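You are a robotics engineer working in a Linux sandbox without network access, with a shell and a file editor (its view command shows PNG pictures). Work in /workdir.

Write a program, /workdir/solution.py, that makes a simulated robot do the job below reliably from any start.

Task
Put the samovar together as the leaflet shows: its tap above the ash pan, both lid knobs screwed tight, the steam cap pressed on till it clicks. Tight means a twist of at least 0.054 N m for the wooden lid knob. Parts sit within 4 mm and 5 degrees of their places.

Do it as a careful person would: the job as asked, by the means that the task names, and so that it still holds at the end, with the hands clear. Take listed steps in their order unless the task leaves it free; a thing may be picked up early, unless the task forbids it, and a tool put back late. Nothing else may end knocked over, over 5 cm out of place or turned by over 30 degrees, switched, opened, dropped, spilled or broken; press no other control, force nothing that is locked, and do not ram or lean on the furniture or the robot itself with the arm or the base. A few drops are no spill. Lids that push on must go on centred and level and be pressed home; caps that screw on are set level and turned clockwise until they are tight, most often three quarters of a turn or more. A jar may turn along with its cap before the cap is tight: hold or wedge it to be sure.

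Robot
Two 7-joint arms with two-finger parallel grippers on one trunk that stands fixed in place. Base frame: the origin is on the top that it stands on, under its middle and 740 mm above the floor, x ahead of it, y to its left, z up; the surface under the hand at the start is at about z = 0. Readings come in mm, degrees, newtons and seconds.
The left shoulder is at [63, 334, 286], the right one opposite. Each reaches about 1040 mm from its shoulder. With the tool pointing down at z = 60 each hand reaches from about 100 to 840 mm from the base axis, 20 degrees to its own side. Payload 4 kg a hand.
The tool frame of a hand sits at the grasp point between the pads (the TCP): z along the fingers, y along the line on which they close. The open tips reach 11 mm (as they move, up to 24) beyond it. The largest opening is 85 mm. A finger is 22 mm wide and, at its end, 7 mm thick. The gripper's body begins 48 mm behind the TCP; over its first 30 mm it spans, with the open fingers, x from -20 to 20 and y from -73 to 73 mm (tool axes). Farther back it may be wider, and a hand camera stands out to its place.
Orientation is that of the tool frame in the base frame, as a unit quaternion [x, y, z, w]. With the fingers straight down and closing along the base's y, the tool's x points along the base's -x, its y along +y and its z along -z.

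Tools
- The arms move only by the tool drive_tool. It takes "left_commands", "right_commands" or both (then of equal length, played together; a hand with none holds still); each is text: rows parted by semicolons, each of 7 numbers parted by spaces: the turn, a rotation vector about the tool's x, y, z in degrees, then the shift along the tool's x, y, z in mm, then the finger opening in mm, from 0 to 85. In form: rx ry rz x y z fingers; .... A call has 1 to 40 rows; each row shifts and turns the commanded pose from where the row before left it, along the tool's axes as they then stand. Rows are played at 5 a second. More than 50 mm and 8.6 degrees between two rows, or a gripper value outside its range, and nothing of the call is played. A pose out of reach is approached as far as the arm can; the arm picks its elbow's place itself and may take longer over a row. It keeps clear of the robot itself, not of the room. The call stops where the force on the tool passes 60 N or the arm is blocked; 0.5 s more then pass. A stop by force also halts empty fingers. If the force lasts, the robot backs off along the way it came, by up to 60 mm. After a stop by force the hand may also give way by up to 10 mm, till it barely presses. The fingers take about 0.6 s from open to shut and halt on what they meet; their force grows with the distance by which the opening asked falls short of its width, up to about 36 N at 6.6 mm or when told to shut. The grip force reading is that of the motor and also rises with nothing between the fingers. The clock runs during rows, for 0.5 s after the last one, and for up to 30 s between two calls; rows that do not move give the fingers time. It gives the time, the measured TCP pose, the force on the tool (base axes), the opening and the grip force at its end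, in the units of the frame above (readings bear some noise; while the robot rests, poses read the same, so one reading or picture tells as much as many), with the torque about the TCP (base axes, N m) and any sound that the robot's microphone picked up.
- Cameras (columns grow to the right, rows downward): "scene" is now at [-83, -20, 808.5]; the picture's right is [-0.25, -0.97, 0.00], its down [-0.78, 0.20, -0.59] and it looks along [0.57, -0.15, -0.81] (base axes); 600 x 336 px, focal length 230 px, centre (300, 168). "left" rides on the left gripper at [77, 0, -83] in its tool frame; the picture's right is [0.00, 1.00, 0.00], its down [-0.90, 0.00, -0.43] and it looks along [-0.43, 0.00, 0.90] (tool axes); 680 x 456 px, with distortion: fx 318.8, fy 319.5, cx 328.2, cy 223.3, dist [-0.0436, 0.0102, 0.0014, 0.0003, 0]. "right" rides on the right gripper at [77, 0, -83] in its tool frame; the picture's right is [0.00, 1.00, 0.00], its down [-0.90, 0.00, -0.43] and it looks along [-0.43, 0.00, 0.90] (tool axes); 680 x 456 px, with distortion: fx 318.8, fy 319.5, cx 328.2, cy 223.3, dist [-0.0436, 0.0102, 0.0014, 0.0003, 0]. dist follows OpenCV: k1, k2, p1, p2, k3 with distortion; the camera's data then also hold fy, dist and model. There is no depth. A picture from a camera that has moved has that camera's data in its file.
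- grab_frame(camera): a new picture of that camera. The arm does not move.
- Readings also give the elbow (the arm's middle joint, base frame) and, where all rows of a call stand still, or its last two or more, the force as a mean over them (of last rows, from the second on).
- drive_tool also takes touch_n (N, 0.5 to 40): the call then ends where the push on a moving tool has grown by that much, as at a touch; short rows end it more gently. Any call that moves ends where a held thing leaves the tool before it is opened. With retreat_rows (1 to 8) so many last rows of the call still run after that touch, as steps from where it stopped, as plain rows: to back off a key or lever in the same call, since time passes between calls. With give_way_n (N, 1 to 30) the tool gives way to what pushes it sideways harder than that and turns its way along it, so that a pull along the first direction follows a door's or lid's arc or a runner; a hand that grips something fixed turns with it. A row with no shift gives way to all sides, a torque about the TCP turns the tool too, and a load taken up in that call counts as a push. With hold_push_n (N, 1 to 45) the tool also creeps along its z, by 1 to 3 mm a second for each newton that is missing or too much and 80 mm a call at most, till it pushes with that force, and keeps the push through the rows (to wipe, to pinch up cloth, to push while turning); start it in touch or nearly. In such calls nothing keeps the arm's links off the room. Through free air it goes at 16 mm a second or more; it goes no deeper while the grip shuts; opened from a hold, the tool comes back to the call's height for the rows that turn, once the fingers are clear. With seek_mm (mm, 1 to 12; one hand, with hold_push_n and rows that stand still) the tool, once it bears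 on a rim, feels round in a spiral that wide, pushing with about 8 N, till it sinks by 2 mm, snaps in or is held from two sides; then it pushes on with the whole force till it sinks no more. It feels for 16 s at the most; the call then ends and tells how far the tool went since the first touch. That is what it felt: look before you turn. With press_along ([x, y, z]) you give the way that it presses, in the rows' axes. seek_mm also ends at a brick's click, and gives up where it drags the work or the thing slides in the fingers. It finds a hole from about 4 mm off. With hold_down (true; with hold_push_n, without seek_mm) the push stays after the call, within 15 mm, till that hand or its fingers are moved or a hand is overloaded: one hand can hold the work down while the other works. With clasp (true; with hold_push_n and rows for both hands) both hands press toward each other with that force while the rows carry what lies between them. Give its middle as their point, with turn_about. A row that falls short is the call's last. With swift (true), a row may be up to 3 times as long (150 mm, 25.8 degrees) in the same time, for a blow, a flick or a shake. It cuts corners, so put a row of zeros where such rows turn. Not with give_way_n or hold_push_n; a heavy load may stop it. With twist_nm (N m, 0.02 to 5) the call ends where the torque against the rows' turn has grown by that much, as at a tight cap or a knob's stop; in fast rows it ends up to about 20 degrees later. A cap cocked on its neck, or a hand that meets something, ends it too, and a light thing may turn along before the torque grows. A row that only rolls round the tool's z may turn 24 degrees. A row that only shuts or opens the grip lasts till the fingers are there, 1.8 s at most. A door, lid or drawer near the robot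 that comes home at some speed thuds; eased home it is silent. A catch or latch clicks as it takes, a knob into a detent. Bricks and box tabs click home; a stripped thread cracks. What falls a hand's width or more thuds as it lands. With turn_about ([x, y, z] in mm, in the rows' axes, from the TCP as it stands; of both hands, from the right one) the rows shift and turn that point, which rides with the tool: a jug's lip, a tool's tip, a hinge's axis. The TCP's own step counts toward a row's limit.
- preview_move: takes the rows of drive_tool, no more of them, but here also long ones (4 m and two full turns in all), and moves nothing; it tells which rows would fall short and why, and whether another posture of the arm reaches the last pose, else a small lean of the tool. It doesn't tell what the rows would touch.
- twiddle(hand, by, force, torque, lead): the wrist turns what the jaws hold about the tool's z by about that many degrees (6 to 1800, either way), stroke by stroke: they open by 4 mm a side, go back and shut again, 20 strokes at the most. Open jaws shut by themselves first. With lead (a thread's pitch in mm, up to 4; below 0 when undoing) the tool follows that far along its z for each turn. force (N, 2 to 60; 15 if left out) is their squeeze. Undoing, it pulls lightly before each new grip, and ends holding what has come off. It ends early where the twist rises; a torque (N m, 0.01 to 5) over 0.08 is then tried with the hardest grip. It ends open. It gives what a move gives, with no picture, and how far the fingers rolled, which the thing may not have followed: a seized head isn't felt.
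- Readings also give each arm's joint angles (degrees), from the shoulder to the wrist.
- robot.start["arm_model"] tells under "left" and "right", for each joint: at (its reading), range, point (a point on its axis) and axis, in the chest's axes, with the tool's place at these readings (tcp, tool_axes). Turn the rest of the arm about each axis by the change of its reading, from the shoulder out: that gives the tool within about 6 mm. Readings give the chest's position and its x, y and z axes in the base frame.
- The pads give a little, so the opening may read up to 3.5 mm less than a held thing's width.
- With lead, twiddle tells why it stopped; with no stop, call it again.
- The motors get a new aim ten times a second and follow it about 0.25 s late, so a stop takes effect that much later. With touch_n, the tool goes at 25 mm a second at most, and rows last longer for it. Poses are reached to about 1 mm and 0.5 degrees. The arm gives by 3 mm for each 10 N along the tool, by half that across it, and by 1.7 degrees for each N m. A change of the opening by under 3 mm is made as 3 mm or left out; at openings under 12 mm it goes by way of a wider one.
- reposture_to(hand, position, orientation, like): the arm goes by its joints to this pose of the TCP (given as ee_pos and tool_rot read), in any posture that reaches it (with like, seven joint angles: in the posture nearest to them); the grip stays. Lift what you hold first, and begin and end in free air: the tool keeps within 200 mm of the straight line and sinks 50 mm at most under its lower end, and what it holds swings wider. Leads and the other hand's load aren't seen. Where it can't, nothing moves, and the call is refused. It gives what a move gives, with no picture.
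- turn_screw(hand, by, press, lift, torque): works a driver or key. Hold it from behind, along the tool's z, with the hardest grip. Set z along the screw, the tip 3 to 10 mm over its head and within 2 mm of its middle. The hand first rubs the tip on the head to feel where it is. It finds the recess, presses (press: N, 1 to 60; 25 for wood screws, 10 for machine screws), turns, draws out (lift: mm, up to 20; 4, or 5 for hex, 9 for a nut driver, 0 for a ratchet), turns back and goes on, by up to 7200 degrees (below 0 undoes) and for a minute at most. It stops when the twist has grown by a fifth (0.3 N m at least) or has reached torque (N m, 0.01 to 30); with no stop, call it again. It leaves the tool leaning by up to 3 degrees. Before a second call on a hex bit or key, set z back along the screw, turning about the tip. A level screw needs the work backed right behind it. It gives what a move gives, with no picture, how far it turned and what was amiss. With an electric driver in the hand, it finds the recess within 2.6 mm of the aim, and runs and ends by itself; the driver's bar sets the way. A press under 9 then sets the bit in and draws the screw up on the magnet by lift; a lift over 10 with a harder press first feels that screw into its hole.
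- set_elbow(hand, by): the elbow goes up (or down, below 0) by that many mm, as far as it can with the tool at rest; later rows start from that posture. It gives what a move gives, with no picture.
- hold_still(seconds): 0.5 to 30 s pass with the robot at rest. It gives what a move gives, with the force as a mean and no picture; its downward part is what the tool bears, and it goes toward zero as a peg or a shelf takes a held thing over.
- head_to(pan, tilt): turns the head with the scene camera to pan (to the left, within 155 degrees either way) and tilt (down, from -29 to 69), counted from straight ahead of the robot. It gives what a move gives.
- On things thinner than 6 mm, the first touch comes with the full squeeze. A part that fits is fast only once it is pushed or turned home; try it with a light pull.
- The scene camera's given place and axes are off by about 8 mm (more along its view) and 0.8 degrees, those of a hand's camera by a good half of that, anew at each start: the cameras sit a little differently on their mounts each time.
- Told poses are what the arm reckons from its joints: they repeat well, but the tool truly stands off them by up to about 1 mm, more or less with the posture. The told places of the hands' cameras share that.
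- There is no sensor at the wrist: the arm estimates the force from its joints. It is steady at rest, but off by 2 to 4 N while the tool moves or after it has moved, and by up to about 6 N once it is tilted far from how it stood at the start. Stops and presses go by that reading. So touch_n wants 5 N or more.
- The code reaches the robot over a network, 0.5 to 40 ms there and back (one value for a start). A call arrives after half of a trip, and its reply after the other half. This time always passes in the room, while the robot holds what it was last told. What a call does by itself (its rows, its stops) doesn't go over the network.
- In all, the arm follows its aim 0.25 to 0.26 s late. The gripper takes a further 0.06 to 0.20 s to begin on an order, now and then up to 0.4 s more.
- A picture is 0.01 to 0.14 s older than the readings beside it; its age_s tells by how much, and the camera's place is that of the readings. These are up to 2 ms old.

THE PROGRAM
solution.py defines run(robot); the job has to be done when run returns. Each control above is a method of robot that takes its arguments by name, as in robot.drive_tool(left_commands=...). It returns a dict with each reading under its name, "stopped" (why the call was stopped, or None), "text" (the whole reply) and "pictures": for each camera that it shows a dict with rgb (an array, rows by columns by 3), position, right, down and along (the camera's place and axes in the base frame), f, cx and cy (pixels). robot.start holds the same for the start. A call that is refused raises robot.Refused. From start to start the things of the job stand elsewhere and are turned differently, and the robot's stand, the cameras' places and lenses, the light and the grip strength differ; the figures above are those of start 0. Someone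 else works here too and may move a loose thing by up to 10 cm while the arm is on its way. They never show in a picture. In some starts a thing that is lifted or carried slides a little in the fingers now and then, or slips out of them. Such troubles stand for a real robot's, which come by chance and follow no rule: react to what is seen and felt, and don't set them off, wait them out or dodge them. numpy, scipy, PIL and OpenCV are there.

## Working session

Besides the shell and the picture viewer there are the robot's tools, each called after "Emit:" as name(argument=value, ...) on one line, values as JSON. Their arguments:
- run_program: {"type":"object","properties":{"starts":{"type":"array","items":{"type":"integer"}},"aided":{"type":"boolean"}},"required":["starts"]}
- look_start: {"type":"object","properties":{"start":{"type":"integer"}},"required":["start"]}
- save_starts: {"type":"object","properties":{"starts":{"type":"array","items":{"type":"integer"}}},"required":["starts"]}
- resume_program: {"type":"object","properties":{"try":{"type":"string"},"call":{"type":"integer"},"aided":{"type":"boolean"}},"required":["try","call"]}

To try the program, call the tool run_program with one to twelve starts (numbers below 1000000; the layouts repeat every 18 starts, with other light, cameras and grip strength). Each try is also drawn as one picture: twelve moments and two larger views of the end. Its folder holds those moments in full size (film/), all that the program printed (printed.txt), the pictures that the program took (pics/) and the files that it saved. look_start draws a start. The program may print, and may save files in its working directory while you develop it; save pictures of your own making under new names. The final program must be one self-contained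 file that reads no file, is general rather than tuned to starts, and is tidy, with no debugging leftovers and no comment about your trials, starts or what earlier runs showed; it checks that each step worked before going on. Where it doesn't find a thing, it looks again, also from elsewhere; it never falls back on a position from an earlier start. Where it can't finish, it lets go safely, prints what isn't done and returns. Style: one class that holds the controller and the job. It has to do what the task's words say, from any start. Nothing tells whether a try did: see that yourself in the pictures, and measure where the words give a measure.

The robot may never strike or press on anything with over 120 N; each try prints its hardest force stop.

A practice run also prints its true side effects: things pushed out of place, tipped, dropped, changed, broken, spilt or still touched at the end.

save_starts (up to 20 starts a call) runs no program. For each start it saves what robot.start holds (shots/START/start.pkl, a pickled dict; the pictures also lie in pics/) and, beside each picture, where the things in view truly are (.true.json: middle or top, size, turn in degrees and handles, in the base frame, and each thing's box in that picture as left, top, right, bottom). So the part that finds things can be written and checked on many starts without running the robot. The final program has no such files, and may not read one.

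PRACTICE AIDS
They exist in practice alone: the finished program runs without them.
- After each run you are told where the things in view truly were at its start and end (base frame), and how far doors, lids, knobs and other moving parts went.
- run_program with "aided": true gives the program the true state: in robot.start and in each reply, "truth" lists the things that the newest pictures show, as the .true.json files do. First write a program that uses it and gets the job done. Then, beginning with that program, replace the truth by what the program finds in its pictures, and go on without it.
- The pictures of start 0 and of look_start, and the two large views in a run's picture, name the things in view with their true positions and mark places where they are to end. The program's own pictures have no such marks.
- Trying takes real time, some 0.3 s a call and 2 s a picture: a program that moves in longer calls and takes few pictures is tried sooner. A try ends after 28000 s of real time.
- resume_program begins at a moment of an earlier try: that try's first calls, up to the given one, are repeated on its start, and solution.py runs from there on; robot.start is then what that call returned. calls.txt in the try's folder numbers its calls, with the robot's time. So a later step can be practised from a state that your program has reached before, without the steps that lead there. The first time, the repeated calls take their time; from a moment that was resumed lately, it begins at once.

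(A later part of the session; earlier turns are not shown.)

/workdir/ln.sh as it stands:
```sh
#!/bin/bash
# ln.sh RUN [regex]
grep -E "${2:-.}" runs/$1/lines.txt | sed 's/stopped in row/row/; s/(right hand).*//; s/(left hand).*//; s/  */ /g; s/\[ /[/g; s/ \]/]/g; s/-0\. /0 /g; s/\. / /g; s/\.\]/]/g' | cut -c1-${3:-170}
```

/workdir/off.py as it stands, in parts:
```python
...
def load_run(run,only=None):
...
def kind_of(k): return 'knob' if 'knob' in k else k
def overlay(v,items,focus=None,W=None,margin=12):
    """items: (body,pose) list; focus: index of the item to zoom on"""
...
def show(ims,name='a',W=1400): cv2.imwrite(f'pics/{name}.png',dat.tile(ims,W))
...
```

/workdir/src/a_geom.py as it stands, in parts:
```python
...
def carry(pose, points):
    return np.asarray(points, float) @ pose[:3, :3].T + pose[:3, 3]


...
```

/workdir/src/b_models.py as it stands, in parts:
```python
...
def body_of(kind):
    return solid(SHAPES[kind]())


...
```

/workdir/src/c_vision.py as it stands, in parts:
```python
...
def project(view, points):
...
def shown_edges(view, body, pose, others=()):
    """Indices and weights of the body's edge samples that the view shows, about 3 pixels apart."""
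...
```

Emit:
run_program(starts=[100,101,102,103,104,105,106,107,108,109,110,113], aided=true)

```text
start 100: the program did not end by itself; ended at 80 s after 45 calls; force stops 0; side effects: none; picture: runs/015_start100/film.png
truly, at the start (base frame, mm): samovar foot middle [484.0, -212.0, 42.0], turned 90.0 degrees; fire grate middle [623.0, -450.0, 22.0], turned 90.0 degrees; samovar boiler middle [462.0, -425.0, 71.0], turned 90.0 degrees; flue pipe middle [403.0, -562.0, 83.0], turned 90.0 degrees; boiler lid middle [435.0, 15.0, 19.0], turned 90.0 degrees; teapot crown middle [565.0, -10.0, 29.0], turned 90.0 degrees; porcelain teapot middle [510.0, 170.0, 41.0], turned -180.0 degrees; tea strainer middle [635.0, 150.0, 29.0], turned 90.0 degrees; teapot lid middle [389.0, 170.0, 23.0], turned 90.0 degrees; ash pan middle [622.0, -345.0, 21.0], turned 90.0 degrees; tap plug middle [500.0, -565.0, 35.0], turned 90.0 degrees; wooden lid knob middle [640.0, -35.0, 21.0], turned 90.0 degrees; wooden lid knob middle [640.0, 20.0, 21.0], turned 90.0 degrees; steam cap middle [640.0, 75.0, 17.0], turned 90.0 degrees; samovar leaflet middle [201.0, 59.0, 133.0], turned 92.0 degrees; boiler board middle [515.0, -450.0, 11.0], turned 90.0 degrees
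truly, at the end (base frame, mm): samovar foot middle [484.0, -212.0, 42.0], turned 90.0 degrees; fire grate middle [623.0, -450.0, 22.0], turned 90.0 degrees; samovar boiler middle [462.0, -425.0, 71.0], turned 90.0 degrees; flue pipe middle [403.0, -562.0, 83.0], turned 90.0 degrees; boiler lid middle [435.0, 15.0, 19.0], turned 90.0 degrees; teapot crown middle [565.0, -10.0, 29.0], turned 90.0 degrees; porcelain teapot middle [510.0, 170.0, 41.0], turned -180.0 degrees; tea strainer middle [635.0, 150.0, 29.0], turned 90.0 degrees; teapot lid middle [389.0, 170.0, 23.0], turned 90.0 degrees; ash pan middle [622.0, -345.0, 21.0], turned 90.0 degrees; wooden lid knob middle [640.0, -35.0, 21.0], turned 90.0 degrees; wooden lid knob middle [640.0, 20.0, 21.0], turned 90.0 degrees; steam cap middle [640.0, 75.0, 17.0], turned 90.0 degrees; teapot board middle [515.0, 90.0, 4.0], turned 90.0 degrees; samovar leaflet middle [201.0, 59.0, 133.0], turned 92.0 degrees

start 101: the program ran to its end; ended at 1058 s after 679 calls; force stops 0; side effects: none; picture: runs/015_start101/film.png
truly, at the start (base frame, mm): samovar foot middle [516.0, -187.0, 42.0], turned 87.0 degrees; fire grate middle [613.0, -456.0, 22.0], turned 89.0 degrees; samovar boiler middle [453.0, -430.0, 71.0], turned 89.0 degrees; flue pipe middle [392.0, -566.0, 83.0], turned 89.0 degrees; boiler lid middle [435.0, 15.0, 19.0], turned 90.0 degrees; teapot crown middle [565.0, -10.0, 29.0], turned 90.0 degrees; porcelain teapot middle [510.0, 170.0, 41.0], turned 180.0 degrees; tea strainer middle [635.0, 150.0, 29.0], turned 90.0 degrees; teapot lid middle [389.0, 170.0, 23.0], turned 90.0 degrees; ash pan middle [613.0, -351.0, 21.0], turned 89.0 degrees; tap plug middle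 [489.0, -570.0, 35.0], turned 89.0 degrees; wooden lid knob middle [640.0, -35.0, 21.0], turned 90.0 degrees; wooden lid knob middle [640.0, 20.0, 21.0], turned 90.0 degrees; steam cap middle [640.0, 75.0, 17.0], turned 90.0 degrees; boiler board middle [505.0, -455.0, 11.0], turned 89.0 degrees; samovar leaflet middle [227.0, 57.0, 133.0], turned 89.0 degrees
truly, at the end (base frame, mm): samovar foot middle [512.0, -186.0, 42.0], turned 87.0 degrees; fire grate middle [604.0, -455.0, 22.0], turned 87.0 degrees; samovar boiler middle [453.0, -430.0, 71.0], turned 89.0 degrees; flue pipe middle [392.0, -566.0, 83.0], turned 89.0 degrees; boiler lid middle [435.0, 15.0, 19.0], turned 90.0 degrees; teapot crown middle [565.0, -10.0, 29.0], turned 90.0 degrees; porcelain teapot middle [510.0, 170.0, 41.0], turned 180.0 degrees; tea strainer middle [635.0, 150.0, 29.0], turned 90.0 degrees; teapot lid middle [389.0, 170.0, 23.0], turned 90.0 degrees; ash pan middle [532.0, -187.0, 33.0], turned 87.0 degrees; wooden lid knob middle [640.0, -35.0, 21.0], turned 90.0 degrees; wooden lid knob middle [640.0, 20.0, 21.0], turned 90.0 degrees; steam cap middle [640.0, 75.0, 17.0], turned 90.0 degrees; teal t-shirt middle [184.0, -661.0, 31.0], its own corners (two of the hem, then the upper outer ends) [[150.0, -633.0, 2.0], [208.0, -644.0, 1.0], [270.0, -629.0, 1.0], [136.0, -698.0, 1.0]], the middle of its top edge [241.0, -676.0, 22.0], 20% lying open; boiler board middle [505.0, -455.0, 11.0], turned 89.0 degrees
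Setback with the grate: it does not go in.
Setback with the grate: it does not go in.
Setback with the grate: it does not go in.
Setback with the grate: it does not go in.
Setback with the grate: it does not go in.
Setback with the grate: it does not go in.
Setback with the grate: it does not go in.
Stopped: it does not go in.
Not put on: grate, boiler, tap plug, flue pipe, lid, steam cap, left knob, right knob, crown, teapot, strainer, teapot lid.

start 102: the program ran to its end; ended at 390 s after 250 calls; force stops 0; side effects: none; picture: runs/015_start102/film.png
truly, at the start (base frame, mm): samovar foot middle [493.0, -167.0, 42.0], turned 80.0 degrees; fire grate middle [615.0, -440.0, 22.0], turned 93.0 degrees; samovar boiler middle [453.0, -425.0, 71.0], turned 93.0 degrees; flue pipe middle [402.0, -565.0, 83.0], turned 93.0 degrees; boiler lid middle [435.0, 15.0, 19.0], turned 90.0 degrees; teapot crown middle [565.0, -10.0, 29.0], turned 90.0 degrees; porcelain teapot middle [510.0, 170.0, 41.0], turned 180.0 degrees; tea strainer middle [635.0, 150.0, 29.0], turned 90.0 degrees; teapot lid middle [389.0, 170.0, 23.0], turned 90.0 degrees; ash pan middle [608.0, -336.0, 21.0], turned 93.0 degrees; tap plug middle [499.0, -562.0, 35.0], turned 93.0 degrees; wooden lid knob middle [640.0, -35.0, 21.0], turned 90.0 degrees; wooden lid knob middle [640.0, 20.0, 21.0], turned 90.0 degrees; steam cap middle [640.0, 75.0, 17.0], turned 90.0 degrees; boiler board middle [507.0, -447.0, 11.0], turned 93.0 degrees; samovar leaflet middle [219.0, 69.0, 133.0], turned 85.0 degrees
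truly, at the end (base frame, mm): samovar foot middle [493.0, -167.0, 42.0], turned 80.0 degrees; fire grate middle [493.0, -167.0, 76.0], turned 150.0 degrees; samovar boiler middle [453.0, -425.0, 71.0], turned 93.0 degrees; flue pipe middle [402.0, -565.0, 83.0], turned 93.0 degrees; boiler lid middle [435.0, 15.0, 19.0], turned 90.0 degrees; teapot crown middle [565.0, -10.0, 29.0], turned 90.0 degrees; porcelain teapot middle [510.0, 170.0, 41.0], turned 180.0 degrees; tea strainer middle [635.0, 150.0, 29.0], turned 90.0 degrees; teapot lid middle [389.0, 170.0, 23.0], turned 90.0 degrees; ash pan middle [512.0, -170.0, 33.0], turned 80.0 degrees; tap plug middle [499.0, -562.0, 35.0], turned 93.0 degrees; wooden lid knob middle [640.0, -35.0, 21.0], turned 90.0 degrees; wooden lid knob middle [640.0, 20.0, 21.0], turned 90.0 degrees; steam cap middle [640.0, 75.0, 17.0], turned 90.0 degrees; teal t-shirt middle [184.0, -661.0, 31.0], its own corners (two of the hem, then the upper outer ends) [[150.0, -633.0, 2.0], [208.0, -644.0, 1.0], [270.0, -629.0, 1.0], [136.0, -698.0, 1.0]], the middle of its top edge [241.0, -676.0, 22.0], 20% lying open; boiler board middle [507.0, -447.0, 11.0], turned 93.0 degrees
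Setback with the grate: it does not go in.
Setback with the grate: it does not go in.
Setback with the grate: a pose is out of reach.
Setback with the grate: a pose is out of reach.
Setback with the grate: a pose is out of reach.
Setback with the grate: a pose is out of reach.
Setback with the grate: a pose is out of reach.
Stopped: a pose is out of reach.
Not put on: grate, boiler, tap plug, flue pipe, lid, steam cap, left knob, right knob, crown, teapot, strainer, teapot lid.

start 103: the program did not end by itself; ended at 72 s after 45 calls; force stops 0; side effects: none; picture: runs/015_start103/film.png
truly, at the start (base frame, mm): samovar foot middle [474.0, -192.0, 42.0], turned 101.0 degrees; fire grate middle [628.0, -447.0, 22.0], turned 91.0 degrees; samovar boiler middle [466.0, -425.0, 71.0], turned 91.0 degrees; flue pipe middle [410.0, -564.0, 83.0], turned 91.0 degrees; boiler lid middle [448.0, 21.0, 19.0], turned 93.0 degrees; teapot crown middle [579.0, 2.0, 29.0], turned 93.0 degrees; porcelain teapot middle [517.0, 179.0, 41.0], turned -177.0 degrees; tea strainer middle [642.0, 165.0, 29.0], turned 93.0 degrees; teapot lid middle [396.0, 174.0, 23.0], turned 93.0 degrees; ash pan middle [624.0, -342.0, 21.0], turned 91.0 degrees; tap plug middle [507.0, -565.0, 35.0], turned 91.0 degrees; wooden lid knob middle [655.0, -20.0, 21.0], turned 93.0 degrees; wooden lid knob middle [653.0, 35.0, 21.0], turned 93.0 degrees; steam cap middle [651.0, 90.0, 17.0], turned 93.0 degrees; boiler board middle [520.0, -449.0, 11.0], turned 91.0 degrees; teapot board middle [525.0, 100.0, 4.0], turned 93.0 degrees
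truly, at the end (base frame, mm): samovar foot middle [474.0, -192.0, 42.0], turned 101.0 degrees; fire grate middle [628.0, -447.0, 22.0], turned 91.0 degrees; samovar boiler middle [466.0, -425.0, 71.0], turned 91.0 degrees; flue pipe middle [410.0, -564.0, 83.0], turned 91.0 degrees; boiler lid middle [448.0, 21.0, 19.0], turned 93.0 degrees; teapot crown middle [579.0, 2.0, 29.0], turned 93.0 degrees; porcelain teapot middle [517.0, 179.0, 41.0], turned -177.0 degrees; tea strainer middle [642.0, 165.0, 29.0], turned 93.0 degrees; teapot lid middle [396.0, 174.0, 23.0], turned 93.0 degrees; ash pan middle [624.0, -342.0, 21.0], turned 91.0 degrees; tap plug middle [507.0, -565.0, 35.0], turned 91.0 degrees; wooden lid knob middle [655.0, -20.0, 21.0], turned 93.0 degrees; wooden lid knob middle [653.0, 35.0, 21.0], turned 93.0 degrees; steam cap middle [651.0, 90.0, 17.0], turned 93.0 degrees; teapot board middle [525.0, 100.0, 4.0], turned 93.0 degrees; samovar leaflet middle [238.0, 101.0, 133.0], turned 90.0 degrees

start 104: the program ran to its end; ended at 894 s after 638 calls; force stops 0; side effects: none; picture: runs/015_start104/film.png
truly, at the start (base frame, mm): samovar foot middle [496.0, -201.0, 42.0], turned 83.0 degrees; fire grate middle [619.0, -459.0, 22.0], turned 89.0 degrees; samovar boiler middle [459.0, -430.0, 71.0], turned 89.0 degrees; flue pipe middle [397.0, -566.0, 83.0], turned 89.0 degrees; boiler lid middle [435.0, 15.0, 19.0], turned 90.0 degrees; teapot crown middle [565.0, -10.0, 29.0], turned 90.0 degrees; porcelain teapot middle [510.0, 170.0, 41.0], turned 180.0 degrees; tea strainer middle [635.0, 150.0, 29.0], turned 90.0 degrees; teapot lid middle [389.0, 170.0, 23.0], turned 90.0 degrees; ash pan middle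 [621.0, -354.0, 21.0], turned 89.0 degrees; tap plug middle [494.0, -571.0, 35.0], turned 89.0 degrees; wooden lid knob middle [640.0, -35.0, 21.0], turned 90.0 degrees; wooden lid knob middle [640.0, 20.0, 21.0], turned 90.0 degrees; steam cap middle [640.0, 75.0, 17.0], turned 90.0 degrees; boiler board middle [511.0, -457.0, 11.0], turned 89.0 degrees; samovar leaflet middle [219.0, 62.0, 133.0], turned 94.0 degrees
truly, at the end (base frame, mm): samovar foot middle [490.0, -199.0, 42.0], turned 85.0 degrees; fire grate middle [613.0, -455.0, 22.0], turned 85.0 degrees; samovar boiler middle [459.0, -430.0, 71.0], turned 89.0 degrees; flue pipe middle [397.0, -566.0, 83.0], turned 89.0 degrees; boiler lid middle [435.0, 15.0, 19.0], turned 90.0 degrees; teapot crown middle [565.0, -10.0, 29.0], turned 90.0 degrees; porcelain teapot middle [510.0, 170.0, 41.0], turned 180.0 degrees; tea strainer middle [635.0, 150.0, 29.0], turned 90.0 degrees; teapot lid middle [389.0, 170.0, 23.0], turned 90.0 degrees; ash pan middle [510.0, -200.0, 33.0], turned 85.0 degrees; wooden lid knob middle [640.0, -35.0, 21.0], turned 90.0 degrees; wooden lid knob middle [640.0, 20.0, 21.0], turned 90.0 degrees; steam cap middle [640.0, 75.0, 17.0], turned 90.0 degrees; teal t-shirt middle [184.0, -661.0, 31.0], its own corners (two of the hem, then the upper outer ends) [[150.0, -633.0, 2.0], [208.0, -644.0, 1.0], [270.0, -629.0, 1.0], [136.0, -698.0, 1.0]], the middle of its top edge [241.0, -676.0, 22.0], 20% lying open; boiler board middle [511.0, -457.0, 11.0], turned 89.0 degrees
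Setback with the grate: it does not go in.
Setback with the grate: it does not go in.
Setback with the grate: it does not go in.
Setback with the grate: it does not go in.
Setback with the grate: it does not go in.
Setback with the grate: it does not go in.
Setback with the grate: it stands a little differently than was thought.
Stopped: the grate would not go on.
Not put on: grate, boiler, tap plug, flue pipe, lid, steam cap, left knob, right knob, crown, teapot, strainer, teapot lid.

start 105: the program did not end by itself; ended at 93 s after 45 calls; force stops 0; side effects: none; picture: runs/015_start105/film.png
truly, at the start (base frame, mm): samovar foot middle [505.0, -216.0, 42.0], turned 91.0 degrees; fire grate middle [610.0, -456.0, 22.0], turned 91.0 degrees; samovar boiler middle [449.0, -434.0, 71.0], turned 91.0 degrees; flue pipe middle [392.0, -572.0, 83.0], turned 91.0 degrees; boiler lid middle [448.0, 12.0, 19.0], turned 90.0 degrees; teapot crown middle [578.0, -13.0, 29.0], turned 90.0 degrees; porcelain teapot middle [523.0, 167.0, 41.0], turned -180.0 degrees; tea strainer middle [648.0, 147.0, 29.0], turned 90.0 degrees; teapot lid middle [402.0, 167.0, 23.0], turned 90.0 degrees; ash pan middle [608.0, -351.0, 21.0], turned 91.0 degrees; tap plug middle [489.0, -573.0, 35.0], turned 91.0 degrees; wooden lid knob middle [653.0, -38.0, 21.0], turned 90.0 degrees; wooden lid knob middle [653.0, 17.0, 21.0], turned 90.0 degrees; steam cap middle [653.0, 72.0, 17.0], turned 90.0 degrees; boiler board middle [502.0, -458.0, 11.0], turned 91.0 degrees; teapot board middle [528.0, 87.0, 4.0], turned 90.0 degrees
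truly, at the end (base frame, mm): samovar foot middle [505.0, -216.0, 42.0], turned 91.0 degrees; fire grate middle [610.0, -456.0, 22.0], turned 91.0 degrees; samovar boiler middle [449.0, -434.0, 71.0], turned 91.0 degrees; flue pipe middle [392.0, -572.0, 83.0], turned 91.0 degrees; boiler lid middle [448.0, 12.0, 19.0], turned 90.0 degrees; teapot crown middle [578.0, -13.0, 29.0], turned 90.0 degrees; porcelain teapot middle [523.0, 167.0, 41.0], turned -180.0 degrees; tea strainer middle [648.0, 147.0, 29.0], turned 90.0 degrees; teapot lid middle [402.0, 167.0, 23.0], turned 90.0 degrees; ash pan middle [608.0, -351.0, 21.0], turned 91.0 degrees; wooden lid knob middle [653.0, -38.0, 21.0], turned 90.0 degrees; wooden lid knob middle [653.0, 17.0, 21.0], turned 90.0 degrees; steam cap middle [653.0, 72.0, 17.0], turned 90.0 degrees; teapot board middle [528.0, 87.0, 4.0], turned 90.0 degrees; samovar leaflet middle [233.0, 144.0, 133.0], turned 87.0 degrees

start 106: the program did not end by itself; ended at 77 s after 49 calls; force stops 0; side effects: none; picture: runs/015_start106/film.png
truly, at the start (base frame, mm): samovar foot middle [514.0, -176.0, 42.0], turned 109.0 degrees; fire grate middle [618.0, -460.0, 22.0], turned 92.0 degrees; samovar boiler middle [457.0, -439.0, 71.0], turned 92.0 degrees; flue pipe middle [402.0, -578.0, 83.0], turned 92.0 degrees; boiler lid middle [433.0, 20.0, 19.0], turned 89.0 degrees; teapot crown middle [563.0, -8.0, 29.0], turned 89.0 degrees; porcelain teapot middle [512.0, 173.0, 41.0], turned 179.0 degrees; tea strainer middle [636.0, 150.0, 29.0], turned 89.0 degrees; teapot lid middle [391.0, 176.0, 23.0], turned 89.0 degrees; ash pan middle [614.0, -355.0, 21.0], turned 92.0 degrees; tap plug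 middle [499.0, -578.0, 35.0], turned 92.0 degrees; wooden lid knob middle [637.0, -35.0, 21.0], turned 89.0 degrees; wooden lid knob middle [638.0, 20.0, 21.0], turned 89.0 degrees; steam cap middle [640.0, 75.0, 17.0], turned 89.0 degrees; teapot board middle [515.0, 93.0, 4.0], turned 89.0 degrees; boiler board middle [511.0, -463.0, 11.0], turned 92.0 degrees
truly, at the end (base frame, mm): samovar foot middle [514.0, -176.0, 42.0], turned 109.0 degrees; fire grate middle [618.0, -460.0, 22.0], turned 92.0 degrees; samovar boiler middle [457.0, -439.0, 71.0], turned 92.0 degrees; flue pipe middle [402.0, -578.0, 83.0], turned 92.0 degrees; boiler lid middle [433.0, 20.0, 19.0], turned 89.0 degrees; teapot crown middle [563.0, -8.0, 29.0], turned 89.0 degrees; porcelain teapot middle [512.0, 173.0, 41.0], turned 179.0 degrees; tea strainer middle [636.0, 150.0, 29.0], turned 89.0 degrees; teapot lid middle [391.0, 176.0, 23.0], turned 89.0 degrees; ash pan middle [614.0, -355.0, 21.0], turned 92.0 degrees; tap plug middle [499.0, -578.0, 35.0], turned 92.0 degrees; wooden lid knob middle [637.0, -35.0, 21.0], turned 89.0 degrees; wooden lid knob middle [638.0, 20.0, 21.0], turned 89.0 degrees; steam cap middle [640.0, 75.0, 17.0], turned 89.0 degrees; teapot board middle [515.0, 93.0, 4.0], turned 89.0 degrees; boiler board middle [511.0, -463.0, 11.0], turned 92.0 degrees

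start 107: the program ran to its end; ended at 1089 s after 725 calls; force stops 0; side effects: none; picture: runs/015_start107/film.png
truly, at the start (base frame, mm): samovar foot middle [499.0, -180.0, 42.0], turned 57.0 degrees; fire grate middle [623.0, -450.0, 22.0], turned 90.0 degrees; samovar boiler middle [462.0, -425.0, 71.0], turned 90.0 degrees; flue pipe middle [403.0, -562.0, 83.0], turned 90.0 degrees; boiler lid middle [427.0, 24.0, 19.0], turned 88.0 degrees; teapot crown middle [556.0, -6.0, 29.0], turned 88.0 degrees; porcelain teapot middle [508.0, 176.0, 41.0], turned 178.0 degrees; tea strainer middle [632.0, 152.0, 29.0], turned 88.0 degrees; teapot lid middle [387.0, 181.0, 23.0], turned 88.0 degrees; ash pan middle [622.0, -345.0, 21.0], turned 90.0 degrees; tap plug middle [500.0, -565.0, 35.0], turned 90.0 degrees; wooden lid knob middle [630.0, -33.0, 21.0], turned 88.0 degrees; wooden lid knob middle [632.0, 22.0, 21.0], turned 88.0 degrees; steam cap middle [635.0, 76.0, 17.0], turned 88.0 degrees; teapot board middle [510.0, 96.0, 4.0], turned 88.0 degrees; boiler board middle [515.0, -450.0, 11.0], turned 90.0 degrees
truly, at the end (base frame, mm): samovar foot middle [499.0, -180.0, 42.0], turned 57.0 degrees; fire grate middle [621.0, -449.0, 22.0], turned 98.0 degrees; samovar boiler middle [462.0, -425.0, 71.0], turned 90.0 degrees; flue pipe middle [403.0, -562.0, 83.0], turned 90.0 degrees; boiler lid middle [427.0, 24.0, 19.0], turned 88.0 degrees; teapot crown middle [556.0, -6.0, 29.0], turned 88.0 degrees; porcelain teapot middle [508.0, 176.0, 41.0], turned 178.0 degrees; tea strainer middle [632.0, 152.0, 29.0], turned 88.0 degrees; teapot lid middle [387.0, 181.0, 23.0], turned 88.0 degrees; ash pan middle [517.0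, -191.0, 33.0], turned 58.0 degrees; wooden lid knob middle [630.0, -33.0, 21.0], turned 88.0 degrees; wooden lid knob middle [632.0, 22.0, 21.0], turned 88.0 degrees; steam cap middle [635.0, 76.0, 17.0], turned 88.0 degrees; teal t-shirt middle [184.0, -661.0, 31.0], its own corners (two of the hem, then the upper outer ends) [[150.0, -633.0, 2.0], [208.0, -644.0, 1.0], [270.0, -629.0, 1.0], [136.0, -698.0, 1.0]], the middle of its top edge [241.0, -676.0, 22.0], 20% lying open; boiler board middle [515.0, -450.0, 11.0], turned 90.0 degrees
Setback with the grate: it does not go in.
Setback with the grate: it does not go in.
Setback with the grate: it does not go in.
Setback with the grate: it does not go in.
Setback with the grate: it does not go in.
Setback with the grate: it does not go in.
Setback with the grate: it does not go in.
Stopped: the grate would not go on.
Not put on: grate, boiler, tap plug, flue pipe, lid, steam cap, left knob, right knob, crown, teapot, strainer, teapot lid.

start 108: the program ran to its end; ended at 797 s after 592 calls; force stops 0; side effects: none; picture: runs/015_start108/film.png
truly, at the start (base frame, mm): samovar foot middle [506.0, -165.0, 42.0], turned 58.0 degrees; fire grate middle [609.0, -456.0, 22.0], turned 89.0 degrees; samovar boiler middle [449.0, -428.0, 71.0], turned 89.0 degrees; flue pipe middle [388.0, -564.0, 83.0], turned 89.0 degrees; boiler lid middle [445.0, 39.0, 19.0], turned 90.0 degrees; teapot crown middle [575.0, 13.0, 29.0], turned 90.0 degrees; porcelain teapot middle [521.0, 193.0, 41.0], turned 180.0 degrees; tea strainer middle [646.0, 172.0, 29.0], turned 90.0 degrees; teapot lid middle [400.0, 194.0, 23.0], turned 90.0 degrees; ash pan middle [610.0, -351.0, 21.0], turned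 89.0 degrees; tap plug middle [485.0, -569.0, 35.0], turned 89.0 degrees; wooden lid knob middle [650.0, -13.0, 21.0], turned 90.0 degrees; wooden lid knob middle [650.0, 42.0, 21.0], turned 90.0 degrees; steam cap middle [651.0, 97.0, 17.0], turned 90.0 degrees; boiler board middle [501.0, -454.0, 11.0], turned 89.0 degrees; samovar leaflet middle [206.0, 71.0, 133.0], turned 93.0 degrees
truly, at the end (base frame, mm): samovar foot middle [502.0, -168.0, 42.0], turned 56.0 degrees; fire grate middle [502.0, -168.0, 76.0], turned 152.0 degrees; samovar boiler middle [449.0, -428.0, 71.0], turned 89.0 degrees; flue pipe middle [388.0, -564.0, 83.0], turned 89.0 degrees; boiler lid middle [445.0, 39.0, 19.0], turned 90.0 degrees; teapot crown middle [575.0, 13.0, 29.0], turned 90.0 degrees; porcelain teapot middle [521.0, 193.0, 41.0], turned 180.0 degrees; tea strainer middle [646.0, 172.0, 29.0], turned 90.0 degrees; teapot lid middle [400.0, 194.0, 23.0], turned 90.0 degrees; ash pan middle [517.0, -179.0, 33.0], turned 56.0 degrees; tap plug middle [485.0, -569.0, 35.0], turned 89.0 degrees; wooden lid knob middle [650.0, -13.0, 21.0], turned 90.0 degrees; wooden lid knob middle [650.0, 42.0, 21.0], turned 90.0 degrees; steam cap middle [651.0, 97.0, 17.0], turned 90.0 degrees; teal t-shirt middle [184.0, -661.0, 31.0], its own corners (two of the hem, then the upper outer ends) [[150.0, -633.0, 2.0], [208.0, -644.0, 1.0], [270.0, -629.0, 1.0], [136.0, -698.0, 1.0]], the middle of its top edge [241.0, -676.0, 22.0], 20% lying open; boiler board middle [502.0, -454.0, 11.0], turned 89.0 degrees
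Setback with the grate: it does not go in.
Setback with the grate: it does not go in.
Setback with the grate: it does not go in.
Setback with the grate: it does not go in.
Setback with the grate: it does not go in.
Setback with the grate: it does not go in.
Setback with the grate: a pose is out of reach.
Stopped: a pose is out of reach.
Not put on: grate, boiler, tap plug, flue pipe, lid, steam cap, left knob, right knob, crown, teapot, strainer, teapot lid.

start 109: the program ran to its end; ended at 420 s after 215 calls; force stops 0; side effects: none; picture: runs/015_start109/film.png
truly, at the start (base frame, mm): samovar foot middle [503.0, -195.0, 42.0], turned 73.0 degrees; fire grate middle [608.0, -451.0, 22.0], turned 91.0 degrees; samovar boiler middle [447.0, -428.0, 71.0], turned 91.0 degrees; flue pipe middle [389.0, -566.0, 83.0], turned 91.0 degrees; boiler lid middle [439.0, 22.0, 19.0], turned 89.0 degrees; teapot crown middle [568.0, -4.0, 29.0], turned 89.0 degrees; porcelain teapot middle [515.0, 176.0, 41.0], turned 179.0 degrees; tea strainer middle [640.0, 155.0, 29.0], turned 89.0 degrees; teapot lid middle [394.0, 177.0, 23.0], turned 89.0 degrees; ash pan middle [605.0, -346.0, 21.0], turned 91.0 degrees; tap plug middle [486.0, -568.0, 35.0], turned 91.0 degrees; wooden lid knob middle [643.0, -30.0, 21.0], turned 89.0 degrees; wooden lid knob middle [644.0, 25.0, 21.0], turned 89.0 degrees; steam cap middle [644.0, 80.0, 17.0], turned 89.0 degrees; boiler board middle [500.0, -453.0, 11.0], turned 91.0 degrees; samovar leaflet middle [228.0, 56.0, 133.0], turned 89.0 degrees
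truly, at the end (base frame, mm): samovar foot middle [495.0, -177.0, 42.0], turned 79.0 degrees; fire grate middle [608.0, -451.0, 22.0], turned 91.0 degrees; samovar boiler middle [447.0, -428.0, 71.0], turned 91.0 degrees; flue pipe middle [389.0, -566.0, 83.0], turned 91.0 degrees; boiler lid middle [439.0, 22.0, 19.0], turned 89.0 degrees; teapot crown middle [568.0, -4.0, 29.0], turned 89.0 degrees; porcelain teapot middle [515.0, 176.0, 41.0], turned 179.0 degrees; tea strainer middle [640.0, 155.0, 29.0], turned 89.0 degrees; teapot lid middle [394.0, 177.0, 23.0], turned 89.0 degrees; ash pan middle [514.0, -181.0, 33.0], turned 80.0 degrees; wooden lid knob middle [643.0, -30.0, 21.0], turned 89.0 degrees; wooden lid knob middle [644.0, 25.0, 21.0], turned 89.0 degrees; steam cap middle [644.0, 80.0, 17.0], turned 89.0 degrees; teal t-shirt middle [184.0, -661.0, 31.0], its own corners (two of the hem, then the upper outer ends) [[150.0, -633.0, 2.0], [208.0, -644.0, 1.0], [270.0, -629.0, 1.0], [136.0, -698.0, 1.0]], the middle of its top edge [241.0, -676.0, 22.0], 20% lying open; boiler board middle [500.0, -453.0, 11.0], turned 91.0 degrees
Setback with the ash pan: it slipped out of the fingers.
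Setback with the ash pan: it slipped out of the fingers.
Setback with the ash pan: the arm was stopped.
Stopped: the ash pan cannot be found.
Not put on: ash pan, grate, boiler, tap plug, flue pipe, lid, steam cap, left knob, right knob, crown, teapot, strainer, teapot lid.

start 110: the program did not end by itself; ended at 72 s after 44 calls; force stops 0; side effects: none; picture: runs/015_start110/film.png
truly, at the start (base frame, mm): samovar foot middle [474.0, -212.0, 42.0], turned 100.0 degrees; fire grate middle [614.0, -462.0, 22.0], turned 90.0 degrees; samovar boiler middle [453.0, -437.0, 71.0], turned 90.0 degrees; flue pipe middle [394.0, -575.0, 83.0], turned 90.0 degrees; boiler lid middle [443.0, 16.0, 19.0], turned 90.0 degrees; teapot crown middle [573.0, -9.0, 29.0], turned 90.0 degrees; porcelain teapot middle [519.0, 171.0, 41.0], turned 180.0 degrees; tea strainer middle [643.0, 151.0, 29.0], turned 90.0 degrees; teapot lid middle [397.0, 171.0, 23.0], turned 90.0 degrees; ash pan middle [613.0, -357.0, 21.0], turned 90.0 degrees; tap plug middle [491.0, -577.0, 35.0], turned 90.0 degrees; wooden lid knob middle [648.0, -34.0, 21.0], turned 90.0 degrees; wooden lid knob middle [648.0, 21.0, 21.0], turned 90.0 degrees; steam cap middle [648.0, 76.0, 17.0], turned 90.0 degrees; boiler board middle [506.0, -462.0, 11.0], turned 90.0 degrees; teapot board middle [523.0, 91.0, 4.0], turned 90.0 degrees
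truly, at the end (base frame, mm): samovar foot middle [474.0, -212.0, 42.0], turned 100.0 degrees; fire grate middle [614.0, -462.0, 22.0], turned 90.0 degrees; samovar boiler middle [453.0, -437.0, 71.0], turned 90.0 degrees; flue pipe middle [394.0, -575.0, 83.0], turned 90.0 degrees; boiler lid middle [443.0, 16.0, 19.0], turned 90.0 degrees; teapot crown middle [573.0, -9.0, 29.0], turned 90.0 degrees; porcelain teapot middle [519.0, 171.0, 41.0], turned 180.0 degrees; tea strainer middle [643.0, 151.0, 29.0], turned 90.0 degrees; teapot lid middle [397.0, 171.0, 23.0], turned 90.0 degrees; ash pan middle [613.0, -357.0, 21.0], turned 90.0 degrees; tap plug middle [491.0, -577.0, 35.0], turned 90.0 degrees; wooden lid knob middle [648.0, -34.0, 21.0], turned 90.0 degrees; wooden lid knob middle [648.0, 21.0, 21.0], turned 90.0 degrees; steam cap middle [648.0, 76.0, 17.0], turned 90.0 degrees; teapot board middle [523.0, 91.0, 4.0], turned 90.0 degrees; samovar leaflet middle [196.0, 66.0, 133.0], turned 88.0 degrees

start 113: the program ran to its end; ended at 1064 s after 735 calls; force stops 0; side effects: none; picture: runs/015_start113/film.png
truly, at the start (base frame, mm): samovar foot middle [378.0, 84.0, 42.0], turned 56.0 degrees; fire grate middle [268.0, -197.0, 22.0], turned 46.0 degrees; samovar boiler middle [171.0, -66.0, 71.0], turned 46.0 degrees; flue pipe middle [33.0, -122.0, 83.0], turned 46.0 degrees; boiler lid middle [469.0, 257.0, 19.0], turned 52.0 degrees; teapot crown middle [556.0, 157.0, 29.0], turned 52.0 degrees; porcelain teapot middle [624.0, 333.0, 41.0], turned 142.0 degrees; tea strainer middle [710.0, 239.0, 29.0], turned 52.0 degrees; teapot lid middle [529.0, 407.0, 23.0], turned 52.0 degrees; ash pan middle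 [341.0, -121.0, 21.0], turned 46.0 degrees; tap plug middle [100.0, -192.0, 35.0], turned 46.0 degrees; wooden lid knob middle [599.0, 91.0, 21.0], turned 52.0 degrees; wooden lid knob middle [634.0, 134.0, 21.0], turned 52.0 degrees; steam cap middle [668.0, 177.0, 17.0], turned 52.0 degrees; teapot board middle [579.0, 267.0, 4.0], turned 52.0 degrees; samovar leaflet middle [374.0, 519.0, 133.0], turned 43.0 degrees
truly, at the end (base frame, mm): samovar foot middle [368.0, 89.0, 42.0], turned 55.0 degrees; fire grate middle [262.0, -187.0, 22.0], turned 40.0 degrees; samovar boiler middle [171.0, -66.0, 71.0], turned 46.0 degrees; flue pipe middle [33.0, -123.0, 83.0], turned 46.0 degrees; boiler lid middle [469.0, 257.0, 19.0], turned 52.0 degrees; teapot crown middle [556.0, 157.0, 29.0], turned 52.0 degrees; porcelain teapot middle [624.0, 333.0, 41.0], turned 142.0 degrees; tea strainer middle [710.0, 239.0, 29.0], turned 52.0 degrees; teapot lid middle [529.0, 407.0, 23.0], turned 52.0 degrees; ash pan middle [384.0, 78.0, 33.0], turned 55.0 degrees; tap plug middle [100.0, -193.0, 35.0], turned 46.0 degrees; samovar leaflet middle [374.0, 519.0, 133.0], turned 43.0 degrees
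Setback with the grate: it does not go in.
Setback with the grate: it does not go in.
Setback with the grate: it does not go in.
Setback with the grate: it does not go in.
Setback with the grate: it does not go in.
Setback with the grate: it does not go in.
Setback with the grate: it does not go in.
Stopped: it does not go in.
Not put on: grate, boiler, tap plug, flue pipe, lid, steam cap, left knob, right knob, crown, teapot, strainer, teapot lid.
```

```bash
cd /workdir; ls runs/015_start100 runs/015_start106; cat runs/015_start100/printed.txt | tail; tail -5 runs/015_start100/calls.txt; ./ln.sh 015_start102 | head -90
```

```text
runs/015_start100:
calls.txt
film
film.png
pics
printed.txt
solution.py

runs/015_start106:
calls.txt
film
film.png
pics
printed.txt
solution.py
state045.pkl
41 74.1 s grab_frame
42 77.0 s drive_tool
43 77.1 s grab_frame
44 80.0 s drive_tool
45 80.0 s grab_frame
44 search 16 t72 missing [] []
44 mounts {'right': [5.4, 2.2, 2.6, 0.4, -0.1, 0.5], 'left': [-2.0, 1.6, -5.2, -0.4, 0.0, -0.3]} leaflet 1288
48 find_front foot 0.57/502 [0 -0.8 -0.1] y-0.3 t0.0 err [-0.3 0.5 -0.1] -0.2 t0
48 front [492.7 -166.5 -0.1] 79.8 contrast 0.48349643 err [-0.3 0.5 -0.1] -0.2 t0
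48 PLAN ash pan t81 right lean -10 turn 0 spin 0 cost 14.1
51 take ash pan 0.77/147 [0.7 -0.8 0] y0.0 t0.0 err [-0.5 0.6 0] 0.1 t0
55 grip w16.0 F 20.8 0.66 [-0.2 -0.2 -0.1] err [-0.3 0.1 0.1] 0.1 t0
59 load ash pan 0.67/0.66/67 w16.0 [0 0.1 0.5] [-0.5 0.1 0.1] err [0.3 0.8 0.8] -0.2 t0 
61 load ash pan 0.69/0.66/68 w16.0 [0 0 0.3] [-0.3 0.2 0.1] err [0.2 0 0.6] -0.1 t0 
61 bring foot 0.63/128 [-0.4 -0.3 -0.1] y0.1 t0.0 err [-0.7 0.2 -0.1] -0.1 t0
65 load ash pan 0.48/0.66/49 w16.0 [0.1 0 0.8] [-0.8 -0.6 -0] err [0.1 0.3 1.4] -0.1 t0 
65 in ash pan pecks 1 [0.8 0.5 2.5] F [-0.2, -1.0, 0.6]
69 confirm ash pan 0.67/66 [0.7 -0.2 0.3] y0.5 t0.4 err [0 -0.3 0.2] 0.3 t0
69 PLAN grate t145 right lean 0 turn 150 spin 120 cost 9.2
72 take grate 0.58/156 [0.1 -0.6 -0.1] y-0.0 t0.0 err [-0.8 0.3 -0.1] t0
76 grip w14.0 F 20.9 0.55 [-0.4 -0.1 0.7] err [-0.5 0.6 -0.2] t0
80 load grate 0.55/0.55/142 w14.0 [0 0.1 0.5] [0 -0.1 -0] err [-0.5 -0.3 -0.3] t0 
82 load grate 0.59/0.55/142 w14.0 [0 0 0.2] [0 0 0] err [-1 0.2 -0] t0 
82 bring foot 0.51/770 [1.1 -0.1 -0.2] y-0.2 t0.0 err [0.5 0.1 -0.3] -0.3 t0
86 load grate 0.50/0.55/119 w14.0 [0.1 0.1 -1.1] [0 1 0] ADOPT err [-0.4 0.4 4.7] t5 stop
88 load grate 0.48/0.55/144 w14.0 [-0.2 0 0.1] [-0.3 1.1 0] err [-0.5 0.4 4.9] t5 
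91 load grate 0.43/0.55/110 w14.0 [0.1 0 -1] [0.1 1.5 -0] ADOPT err [0.1 0.7 6.6] t6 stop
93 load grate 0.43/0.55/142 w14.0 [0.1 0 0] [-0.2 -0.3 -0] err [1.1 0.4 6.6] t6 
96 load grate 0.12/0.55/97 w14.0 [-0.1 0 0.3] [0 -1.5 -0] err [0.4 0.3 1.2] t0 stop
98 load grate 0.48/0.55/146 w14.0 [-0.6 0 1.3] [-0.3 -0.2 0] ADOPT err [-0.3 0 0.1] t0 
101 load grate 0.11/0.55/94 w14.0 [0.1 0 -0.4] [0.6 -0.5 -0] err [-0.5 -0.5 0.1] t0 stop
103 load grate 0.54/0.55/142 w14.0 [-0.4 0 0.3] [0.2 0.1 -0] err [-0.4 -0.7 -0.4] t0 
106 load grate 0.42/0.55/115 w14.0 [-0.1 -0.1 -0.4] [0.2 0.5 0] err [-0.6 -0.5 3.6] t4 stop
108 load grate 0.41/0.55/141 w14.0 [-0.2 -0.1 -0.2] [0 0.6 0] err [-0.6 0.1 4.2] t4 
111 load grate 0.11/0.55/93 w14.0 [-0.1 0 0] [0 -0.8 -0] err [-0.6 0.5 -0.2] t0 stop
113 load grate 0.54/0.55/140 w14.0 [-0.4 0.1 0.1] [-0.3 -0.2 0] err [-0.7 0.3 0.7] t0 
116 load grate 0.44/0.55/108 w14.0 [0.3 -0.1 -1.3] [0.2 1.5 -0] ADOPT err [0.7 1 6.6] t6 stop
118 load grate 0.50/0.55/146 w14.0 [0.3 0 0] [-0.1 -1 -0] err [1.2 0.5 6.2] t6 
121 load grate 0.12/0.55/89 w14.0 [0 0.1 0.1] [-0.3 -1.5 0] err [0.2 0.1 4.9] t4 stop
123 load grate 0.38/0.55/142 w14.0 [-0.1 0 -0.2] [-0.3 -0.1 -0] err [0.5 0.6 4.8] t4 
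126 load grate 0.14/0.55/99 w14.0 [0 0.1 -0.4] [-0.5 0.7 0] err [0.3 0.4 4.4] t5 stop
128 load grate 0.34/0.55/140 w14.0 [-0.1 -0.1 -0.4] [-0.2 -0.4 0] err [1 0.8 6.5] t6 
131 load grate 0.40/0.55/121 w14.0 [0.1 0 -0.3] [-0.5 -0.1 0] err [0.3 1.3 5.6] t6 stop
133 load grate 0.43/0.55/144 w14.0 [0 -0.1 -2] [-0.5 7.2 -0] ADOPT err [4.2 2.1 8.5] t6 
136 load grate 0.34/0.55/112 w14.0 [0.1 0 -0] [0.5 1 -0] err [3.4 1.4 8.3] t7 stop
138 load grate 0.39/0.55/143 w14.0 [0.6 0.1 -0.4] [-0.1 1.3 0] ADOPT err [4.9 2 8.1] t6 
141 load grate 0.42/0.55/135 w14.0 [-0.4 0 3.2] [-0.1 -13 0] ADOPT err [-3.1 -1 10.1] t11 stop
143 load grate 0.47/0.55/138 w14.0 [-0.5 0 0.2] [0.1 1.3 0] err [-2.7 -1.3 10.2] t11 
146 load grate 0.48/0.55/139 w14.0 [-0.2 -0.1 0.2] [0 1.1 -0] err [-0.7 0.5 0.2] t1 stop
148 load grate 0.54/0.55/140 w14.0 [-0.6 0 0.5] [-0.1 1.4 -0] err [-0.3 0 1.7] t2 
148 SETBACK grate it does not go in
153 load grate 0.58/0.55/140 w14.0 [-0.6 -0.1 0.3] [0 0.6 -0] err [-0.6 0.9 1.6] t2 
156 load grate 0.52/0.55/140 w14.0 [-0.3 -0.1 0.6] [0.2 -0.2 0] err [-0.4 0.3 -0.1] t0 stop
156 in grate pecks 1 [1.1 -0.3 0.2] F [0.2, -1.5, 2.6]
159 PLAN grate t269 right lean 0 turn 0 spin 120 cost 9.2
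162 take grate 0.58/157 [-0.6 0.5 -0.1] y-0.1 t0.2 err [-1 0.8 -0.2] t0
166 grip w14.0 F 21.0 0.54 [0.2 -0.1 0.1] err [-0.9 0.8 -0.2] t0
170 load grate 0.55/0.54/140 w14.0 [0 0.1 0.4] [0.2 -0.3 0] err [-0.8 0.5 0.6] t1 
172 load grate 0.60/0.54/142 w14.0 [0.3 0.2 0.3] [-0.1 0.2 0] err [-0.7 0.4 -0.4] t0 
172 bring foot 0.49/761 [-0.1 0 0.1] y0.3 t0.0 err [0.3 0.1 0] -0.0 t0
176 load grate 0.41/0.54/124 w14.0 [0.3 0.2 -1.4] [0.1 0.9 0] ADOPT err [0.1 0.2 8.5] t9 stop
178 load grate 0.42/0.54/146 w14.0 [-0.2 0 0.3] [-0.5 1.2 0] err [0.3 0.1 7.8] t8 
181 load grate 0.44/0.54/111 w14.0 [0 0 -0.2] [0 0.9 -0] err [-0.4 0 7.2] t8 stop
183 load grate 0.46/0.54/147 w14.0 [0.2 0 -0.1] [-0.5 0.9 0] err [0.1 0.1 7.9] t8 
186 load grate 0.38/0.54/122 w14.0 [0.5 0.2 -1.9] [0.3 1.3 0] ADOPT err [0.6 0.5 13.6] t13 stop
188 load grate 0.48/0.54/143 w14.0 [0 0 0.4] [-0.1 0.3 -0] err [0.6 0.5 13.5] t13 
191 load grate 0.35/0.54/124 w14.0 [0.4 0 -0.3] [-0.4 -0.3 0] err [0.9 0.5 12.2] t11 stop
193 load grate 0.42/0.54/147 w14.0 [0 0 0.5] [0.2 1.2 -0] err [0.8 0.1 12.4] t11 
196 load grate 0.43/0.54/113 w14.0 [0.1 0 0.1] [0 0.3 0] err [1.1 0.8 13.3] t13 stop
198 load grate 0.45/0.54/148 w14.0 [0 0.1 0.1] [-0.3 1.4 0] err [0.3 0.6 13.4] t13 
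201 load grate 0.10/0.54/96 w14.0 [0 0 1.3] [0 0.4 0] err [0.9 0.9 2.5] t0 stop
203 load grate 0.34/0.54/141 w14.0 [-0.1 0 0.5] [0.3 -1.1 0] ADOPT err [0.1 -0.3 3.9] t2 
206 load grate 0.39/0.54/110 w14.0 [0.1 0.1 0.5] [0.3 1.3 0] ADOPT err [0.8 0.6 9.7] t10 stop
208 load grate 0.50/0.54/147 w14.0 [0.1 0.1 -0.1] [-0.2 0.9 0] err [0.8 0.8 9.8] t9 
211 load grate 0.44/0.54/118 w14.0 [0.4 0 -1.1] [0.1 0.5 0] ADOPT err [1 0.8 12.6] t11 stop
213 load grate 0.36/0.54/147 w14.0 [-0.2 0 -0] [-0.7 0.4 0] err [1 0.8 12.9] t11 
216 load grate 0.10/0.54/99 w14.0 [-0.1 0.1 0.6] [-0.6 0.9 0] err [1.9 0.8 2.7] t0 stop
218 load grate 0.35/0.54/144 w14.0 [-0.1 0.1 0.5] [-0.4 0.6 0] err [0.5 0.6 12.5] t11 
221 load grate 0.43/0.54/141 w14.0 [-0.1 0 -5.8] [0.3 14.8 0] ADOPT err [8.9 3.4 19.9] t11 stop
223 load grate 0.43/0.54/142 w14.0 [0 0 0] [0 0 0] err [9 3.4 20] t11 
226 load grate 0.50/0.54/99 w14.0 [-0.5 0.1 5.1] [0.2 0.8 0] ADOPT err [5.3 2.1 13.1] t12 stop
228 load grate 0.38/0.54/144 w14.0 [-0.2 0.1 -1.3] [-0.1 13 0] ADOPT err [12 4.5 19] t16 
231 load grate 0.17/0.54/143 w13.7 [0.1 0.1 -0.2] [-0.6 0.4 0.1] err [6.2 2.6 25.3] t29 stop
233 load grate 0.17/0.54/143 w13.7 [-0.1 0.1 0] [-0.5 0 0.1] err [7.4 3 25.6] t29 
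236 load grate 0.46/0.54/144 w13.7 [0 0 -5.8] [-0.2 3.9 0] ADOPT err [11.4 4.7 30.2] t28 stop
238 load grate 0.20/0.54/148 w13.7 [0.5 0.1 -0.6] [-0.2 0.1 0] err [11.2 4.6 29.4] t28 
238 SETBACK grate it does not go in
250 end t390 wall {'drive_tool': 1549, 'reposture_to': 184, 'grab_frame': 428} cpu 31
```

```bash
cd /workdir && cat /sys/fs/cgroup/memory.events /sys/fs/cgroup/memory.max /sys/fs/cgroup/memory.peak 2>/dev/null; dmesg 2>/dev/null | tail -5; free -m; cat lg.py el.py; python lg.py 015_start102 82 101 | cut -c1-260
```

```text
               total        used        free      shared  buff/cache   available
Mem:            3984         294        3770          13          88        3690
Swap:              0           0           0
"""lg.py RUN FROM TO : compact call log"""
import re,sys,numpy as np
np.set_printoptions(precision=1,suppress=True,linewidth=200)
txt=open(f'runs/{sys.argv[1]}/log.txt').read(); hand='right'
for m in re.finditer(r'^(\d+) (\w+) (\{.*?) -> (.*?)(?=^\d+ \w+ \{|\Z)',txt,re.S|re.M):
    n=int(m[1]); h=re.search(r"'(left|right)",m[3]); hand=h[1] if h else hand
    if not int(sys.argv[2])<=n<=int(sys.argv[3]) or m[2]=='grab_frame': continue
    g=lambda k:(re.search(hand+'_'+k+r': (.*)',m[4]) or [0,''])[1]
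    rest=' '.join(l for l in m[4].split('\n') if l and not re.match(r'(left_|right_|time_s|chest|head)',l))
    a=re.search(r"position': (\[.*?\])",m[3]); a=np.array(eval(a[1])) if a else m[3][20:66] if m[2]=='drive_tool' else ''
    print(n,m[2][:5],a,(re.search(r'time_s: (\S+)',m[4]) or [0,''])[1],g('ee_pos'),'F',g('ft_force'),'T',g('wrist_torque'),'w',g('width'),rest[:200])
import re,sys,numpy as np
np.set_printoptions(precision=0,suppress=True,linewidth=200)
txt=open(f'runs/{sys.argv[1]}/log.txt').read(); t0=0
for m in re.finditer(r'^(\d+) (\w+) (\{.*?) -> (.*?)(?=^\d+ \w+ \{|\Z)',txt,re.S|re.M):
    t=re.search(r'time_s: (\S+)',m[4])
    if not t: continue
    t=float(t[1]); h=re.search(r"'(left|right)",m[3]); h=h[1] if h else 'right'
    g=lambda k:np.array(eval(re.search(h+'_'+k+r': (.*)',m[4])[1]))
    if int(sys.argv[2])<=int(m[1])<=int(sys.argv[3]): print(m[1],m[2][:5],h[0],'%.1f'%(t-t0),g('ee_pos'),g('joint angles'),g('elbow'))
    t0=t
83 drive 0.000 -0.000 0.094 0.522 0.243 2.750 0.000;0.0 164.6 [493.9, -166.9, 124.0] F [-0.4, -0.3, -0.3] T [0.24, -0.07, 0.08] w 14.0 right joints allow a turn about the tool's z of: [230.0, -230.0]
84 drive -0.000 0.000 -0.000 0.005 -0.008 2.500 0.000;0 165.7 [494.0, -166.7, 122.6] F [0.4, 0.0, -0.8] T [0.19, 0.01, -0.09] w 14.0 right joints allow a turn about the tool's z of: [230.0, -230.0]
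85 drive 0.000 -0.000 0.000 0.003 -0.005 1.474 0.000;0. 168.8 [493.2, -166.7, 113.2] F [-0.1, -1.4, 0.8] T [0.3, -0.13, 0.05] w 14.0 right joints allow a turn about the tool's z of: [230.0, -230.0] stopped in row 8 (right hand): the force on the tool changed b
87 drive -0.000 -0.000 0.000 0.008 0.001 -3.888 0.000;- 170.4 [494.1, -166.7, 121.4] F [0.2, -1.1, -0.3] T [0.3, -0.12, -0.06] w 14.0 right joints allow a turn about the tool's z of: [230.0, -230.0]
89 drive -0.204 -1.229 -0.001 1.564 0.505 0.003 0.000;0 171.7 [495.3, -166.9, 121.7] F [-0.7, -0.4, -0.5] T [0.3, -0.21, 0.03] w 14.0 right joints allow a turn about the tool's z of: [230.0, -230.0]
90 drive -0.000 0.000 -0.000 0.029 -0.006 1.473 0.000;- 174.1 [494.5, -166.3, 114.1] F [-0.1, -0.1, 0.6] T [0.26, -0.05, -0.04] w 14.0 right joints allow a turn about the tool's z of: [230.0, -230.0] stopped in row 8 (right hand): the force on the tool changed
92 drive 0.000 0.000 0.000 -0.063 0.019 -2.934 0.000;0. 175.7 [495.5, -166.6, 120.1] F [-0.5, 0.1, -1.9] T [0.21, -0.13, -0.07] w 14.0 right joints allow a turn about the tool's z of: [230.0, -230.0]
94 drive 0.043 -1.340 0.113 -1.599 -0.853 0.024 0.000;0 177.8 [493.7, -166.7, 120.1] F [0.0, -0.6, -1.4] T [0.23, -0.11, 0.04] w 14.0 right joints allow a turn about the tool's z of: [230.0, -230.0]
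95 drive -0.000 -0.000 0.000 0.066 -0.008 1.472 0.000;- 182.2 [494.5, -166.6, 96.7] F [-0.5, -0.3, 1.0] T [0.22, -0.26, -0.07] w 14.0 right joints allow a turn about the tool's z of: [230.0, -230.0] stopped in row 18 (right hand): the force on the tool changed
97 drive -0.000 -0.000 -0.000 -0.159 0.012 -3.876 0.000 184.6 [493.4, -166.4, 119.9] F [-0.3, -1.1, -1.2] T [0.32, -0.16, -0.12] w 14.0 right joints allow a turn about the tool's z of: [230.0, -230.0]
99 drive 0.098 -0.054 0.120 -0.295 0.855 -1.236 0.000;0 186.1 [494.5, -167.4, 120.8] F [-0.3, -0.9, -0.9] T [0.34, -0.21, -0.11] w 14.0 right joints allow a turn about the tool's z of: [230.0, -230.0]
100 drive 0.000 0.000 -0.000 0.062 -0.002 1.472 0.000;0. 191.4 [494.4, -167.0, 96.9] F [-0.5, -1.0, 2.5] T [0.35, -0.16, -0.09] w 14.0 right joints allow a turn about the tool's z of: [230.0, -230.0] stopped in row 19 (right hand): the force on the tool change
```

```bash
cd /workdir && cat > v1.py <<'E'
"""v1.py RUN part n n n ... : zoomed overlays of the logged poses"""
from off import *
import sys
run,name=sys.argv[1:3]; ns=[int(a) for a in sys.argv[3:]]; V=load_run(run,ns); ims=[]
for n in ns:
    v=V[n]; s=v.s; P=dict(s['poses'])
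    if s['held']: P[s['held']]=s['tool']@s['inhand']
    names=[k for k in P if P[k] is not None and (k==name or np.linalg.norm((P[k]-P[name])[:2,3])<100)]
    items=[(body_of(kind_of(k)),P[k]) for k in names]
    a=overlay(v,items,names.index(name),340,30); b=overlay(v,[items[names.index(name)]],0,340,30)
    px=project(v,carry(P[name],body_of(kind_of(name)).rows[:,:3])); 
    import copy
    ims.append(a)
    idx,w=shown_edges(v,*items[names.index(name)],[x for k,x in zip(names,items) if k!=name]); Q=project(v,carry(P[name],body_of(kind_of(name)).rows[idx,:3]))
    if len(Q):
        lo=Q.min(0)-30; hi=Q.max(0)+30; k=340/(hi-lo).max()
        ims.append(cv2.warpAffine(v.rgb[...,::-1].copy(),np.array([[-k,0,hi[0]*k],[0,-k,hi[1]*k]]),tuple(((hi-lo)*k).astype(int).tolist()),flags=cv2.INTER_CUBIC))
show(ims)
E
python v1.py 015_start102 grate 82 86 88 96 101 103
```

```text
(no output)
```

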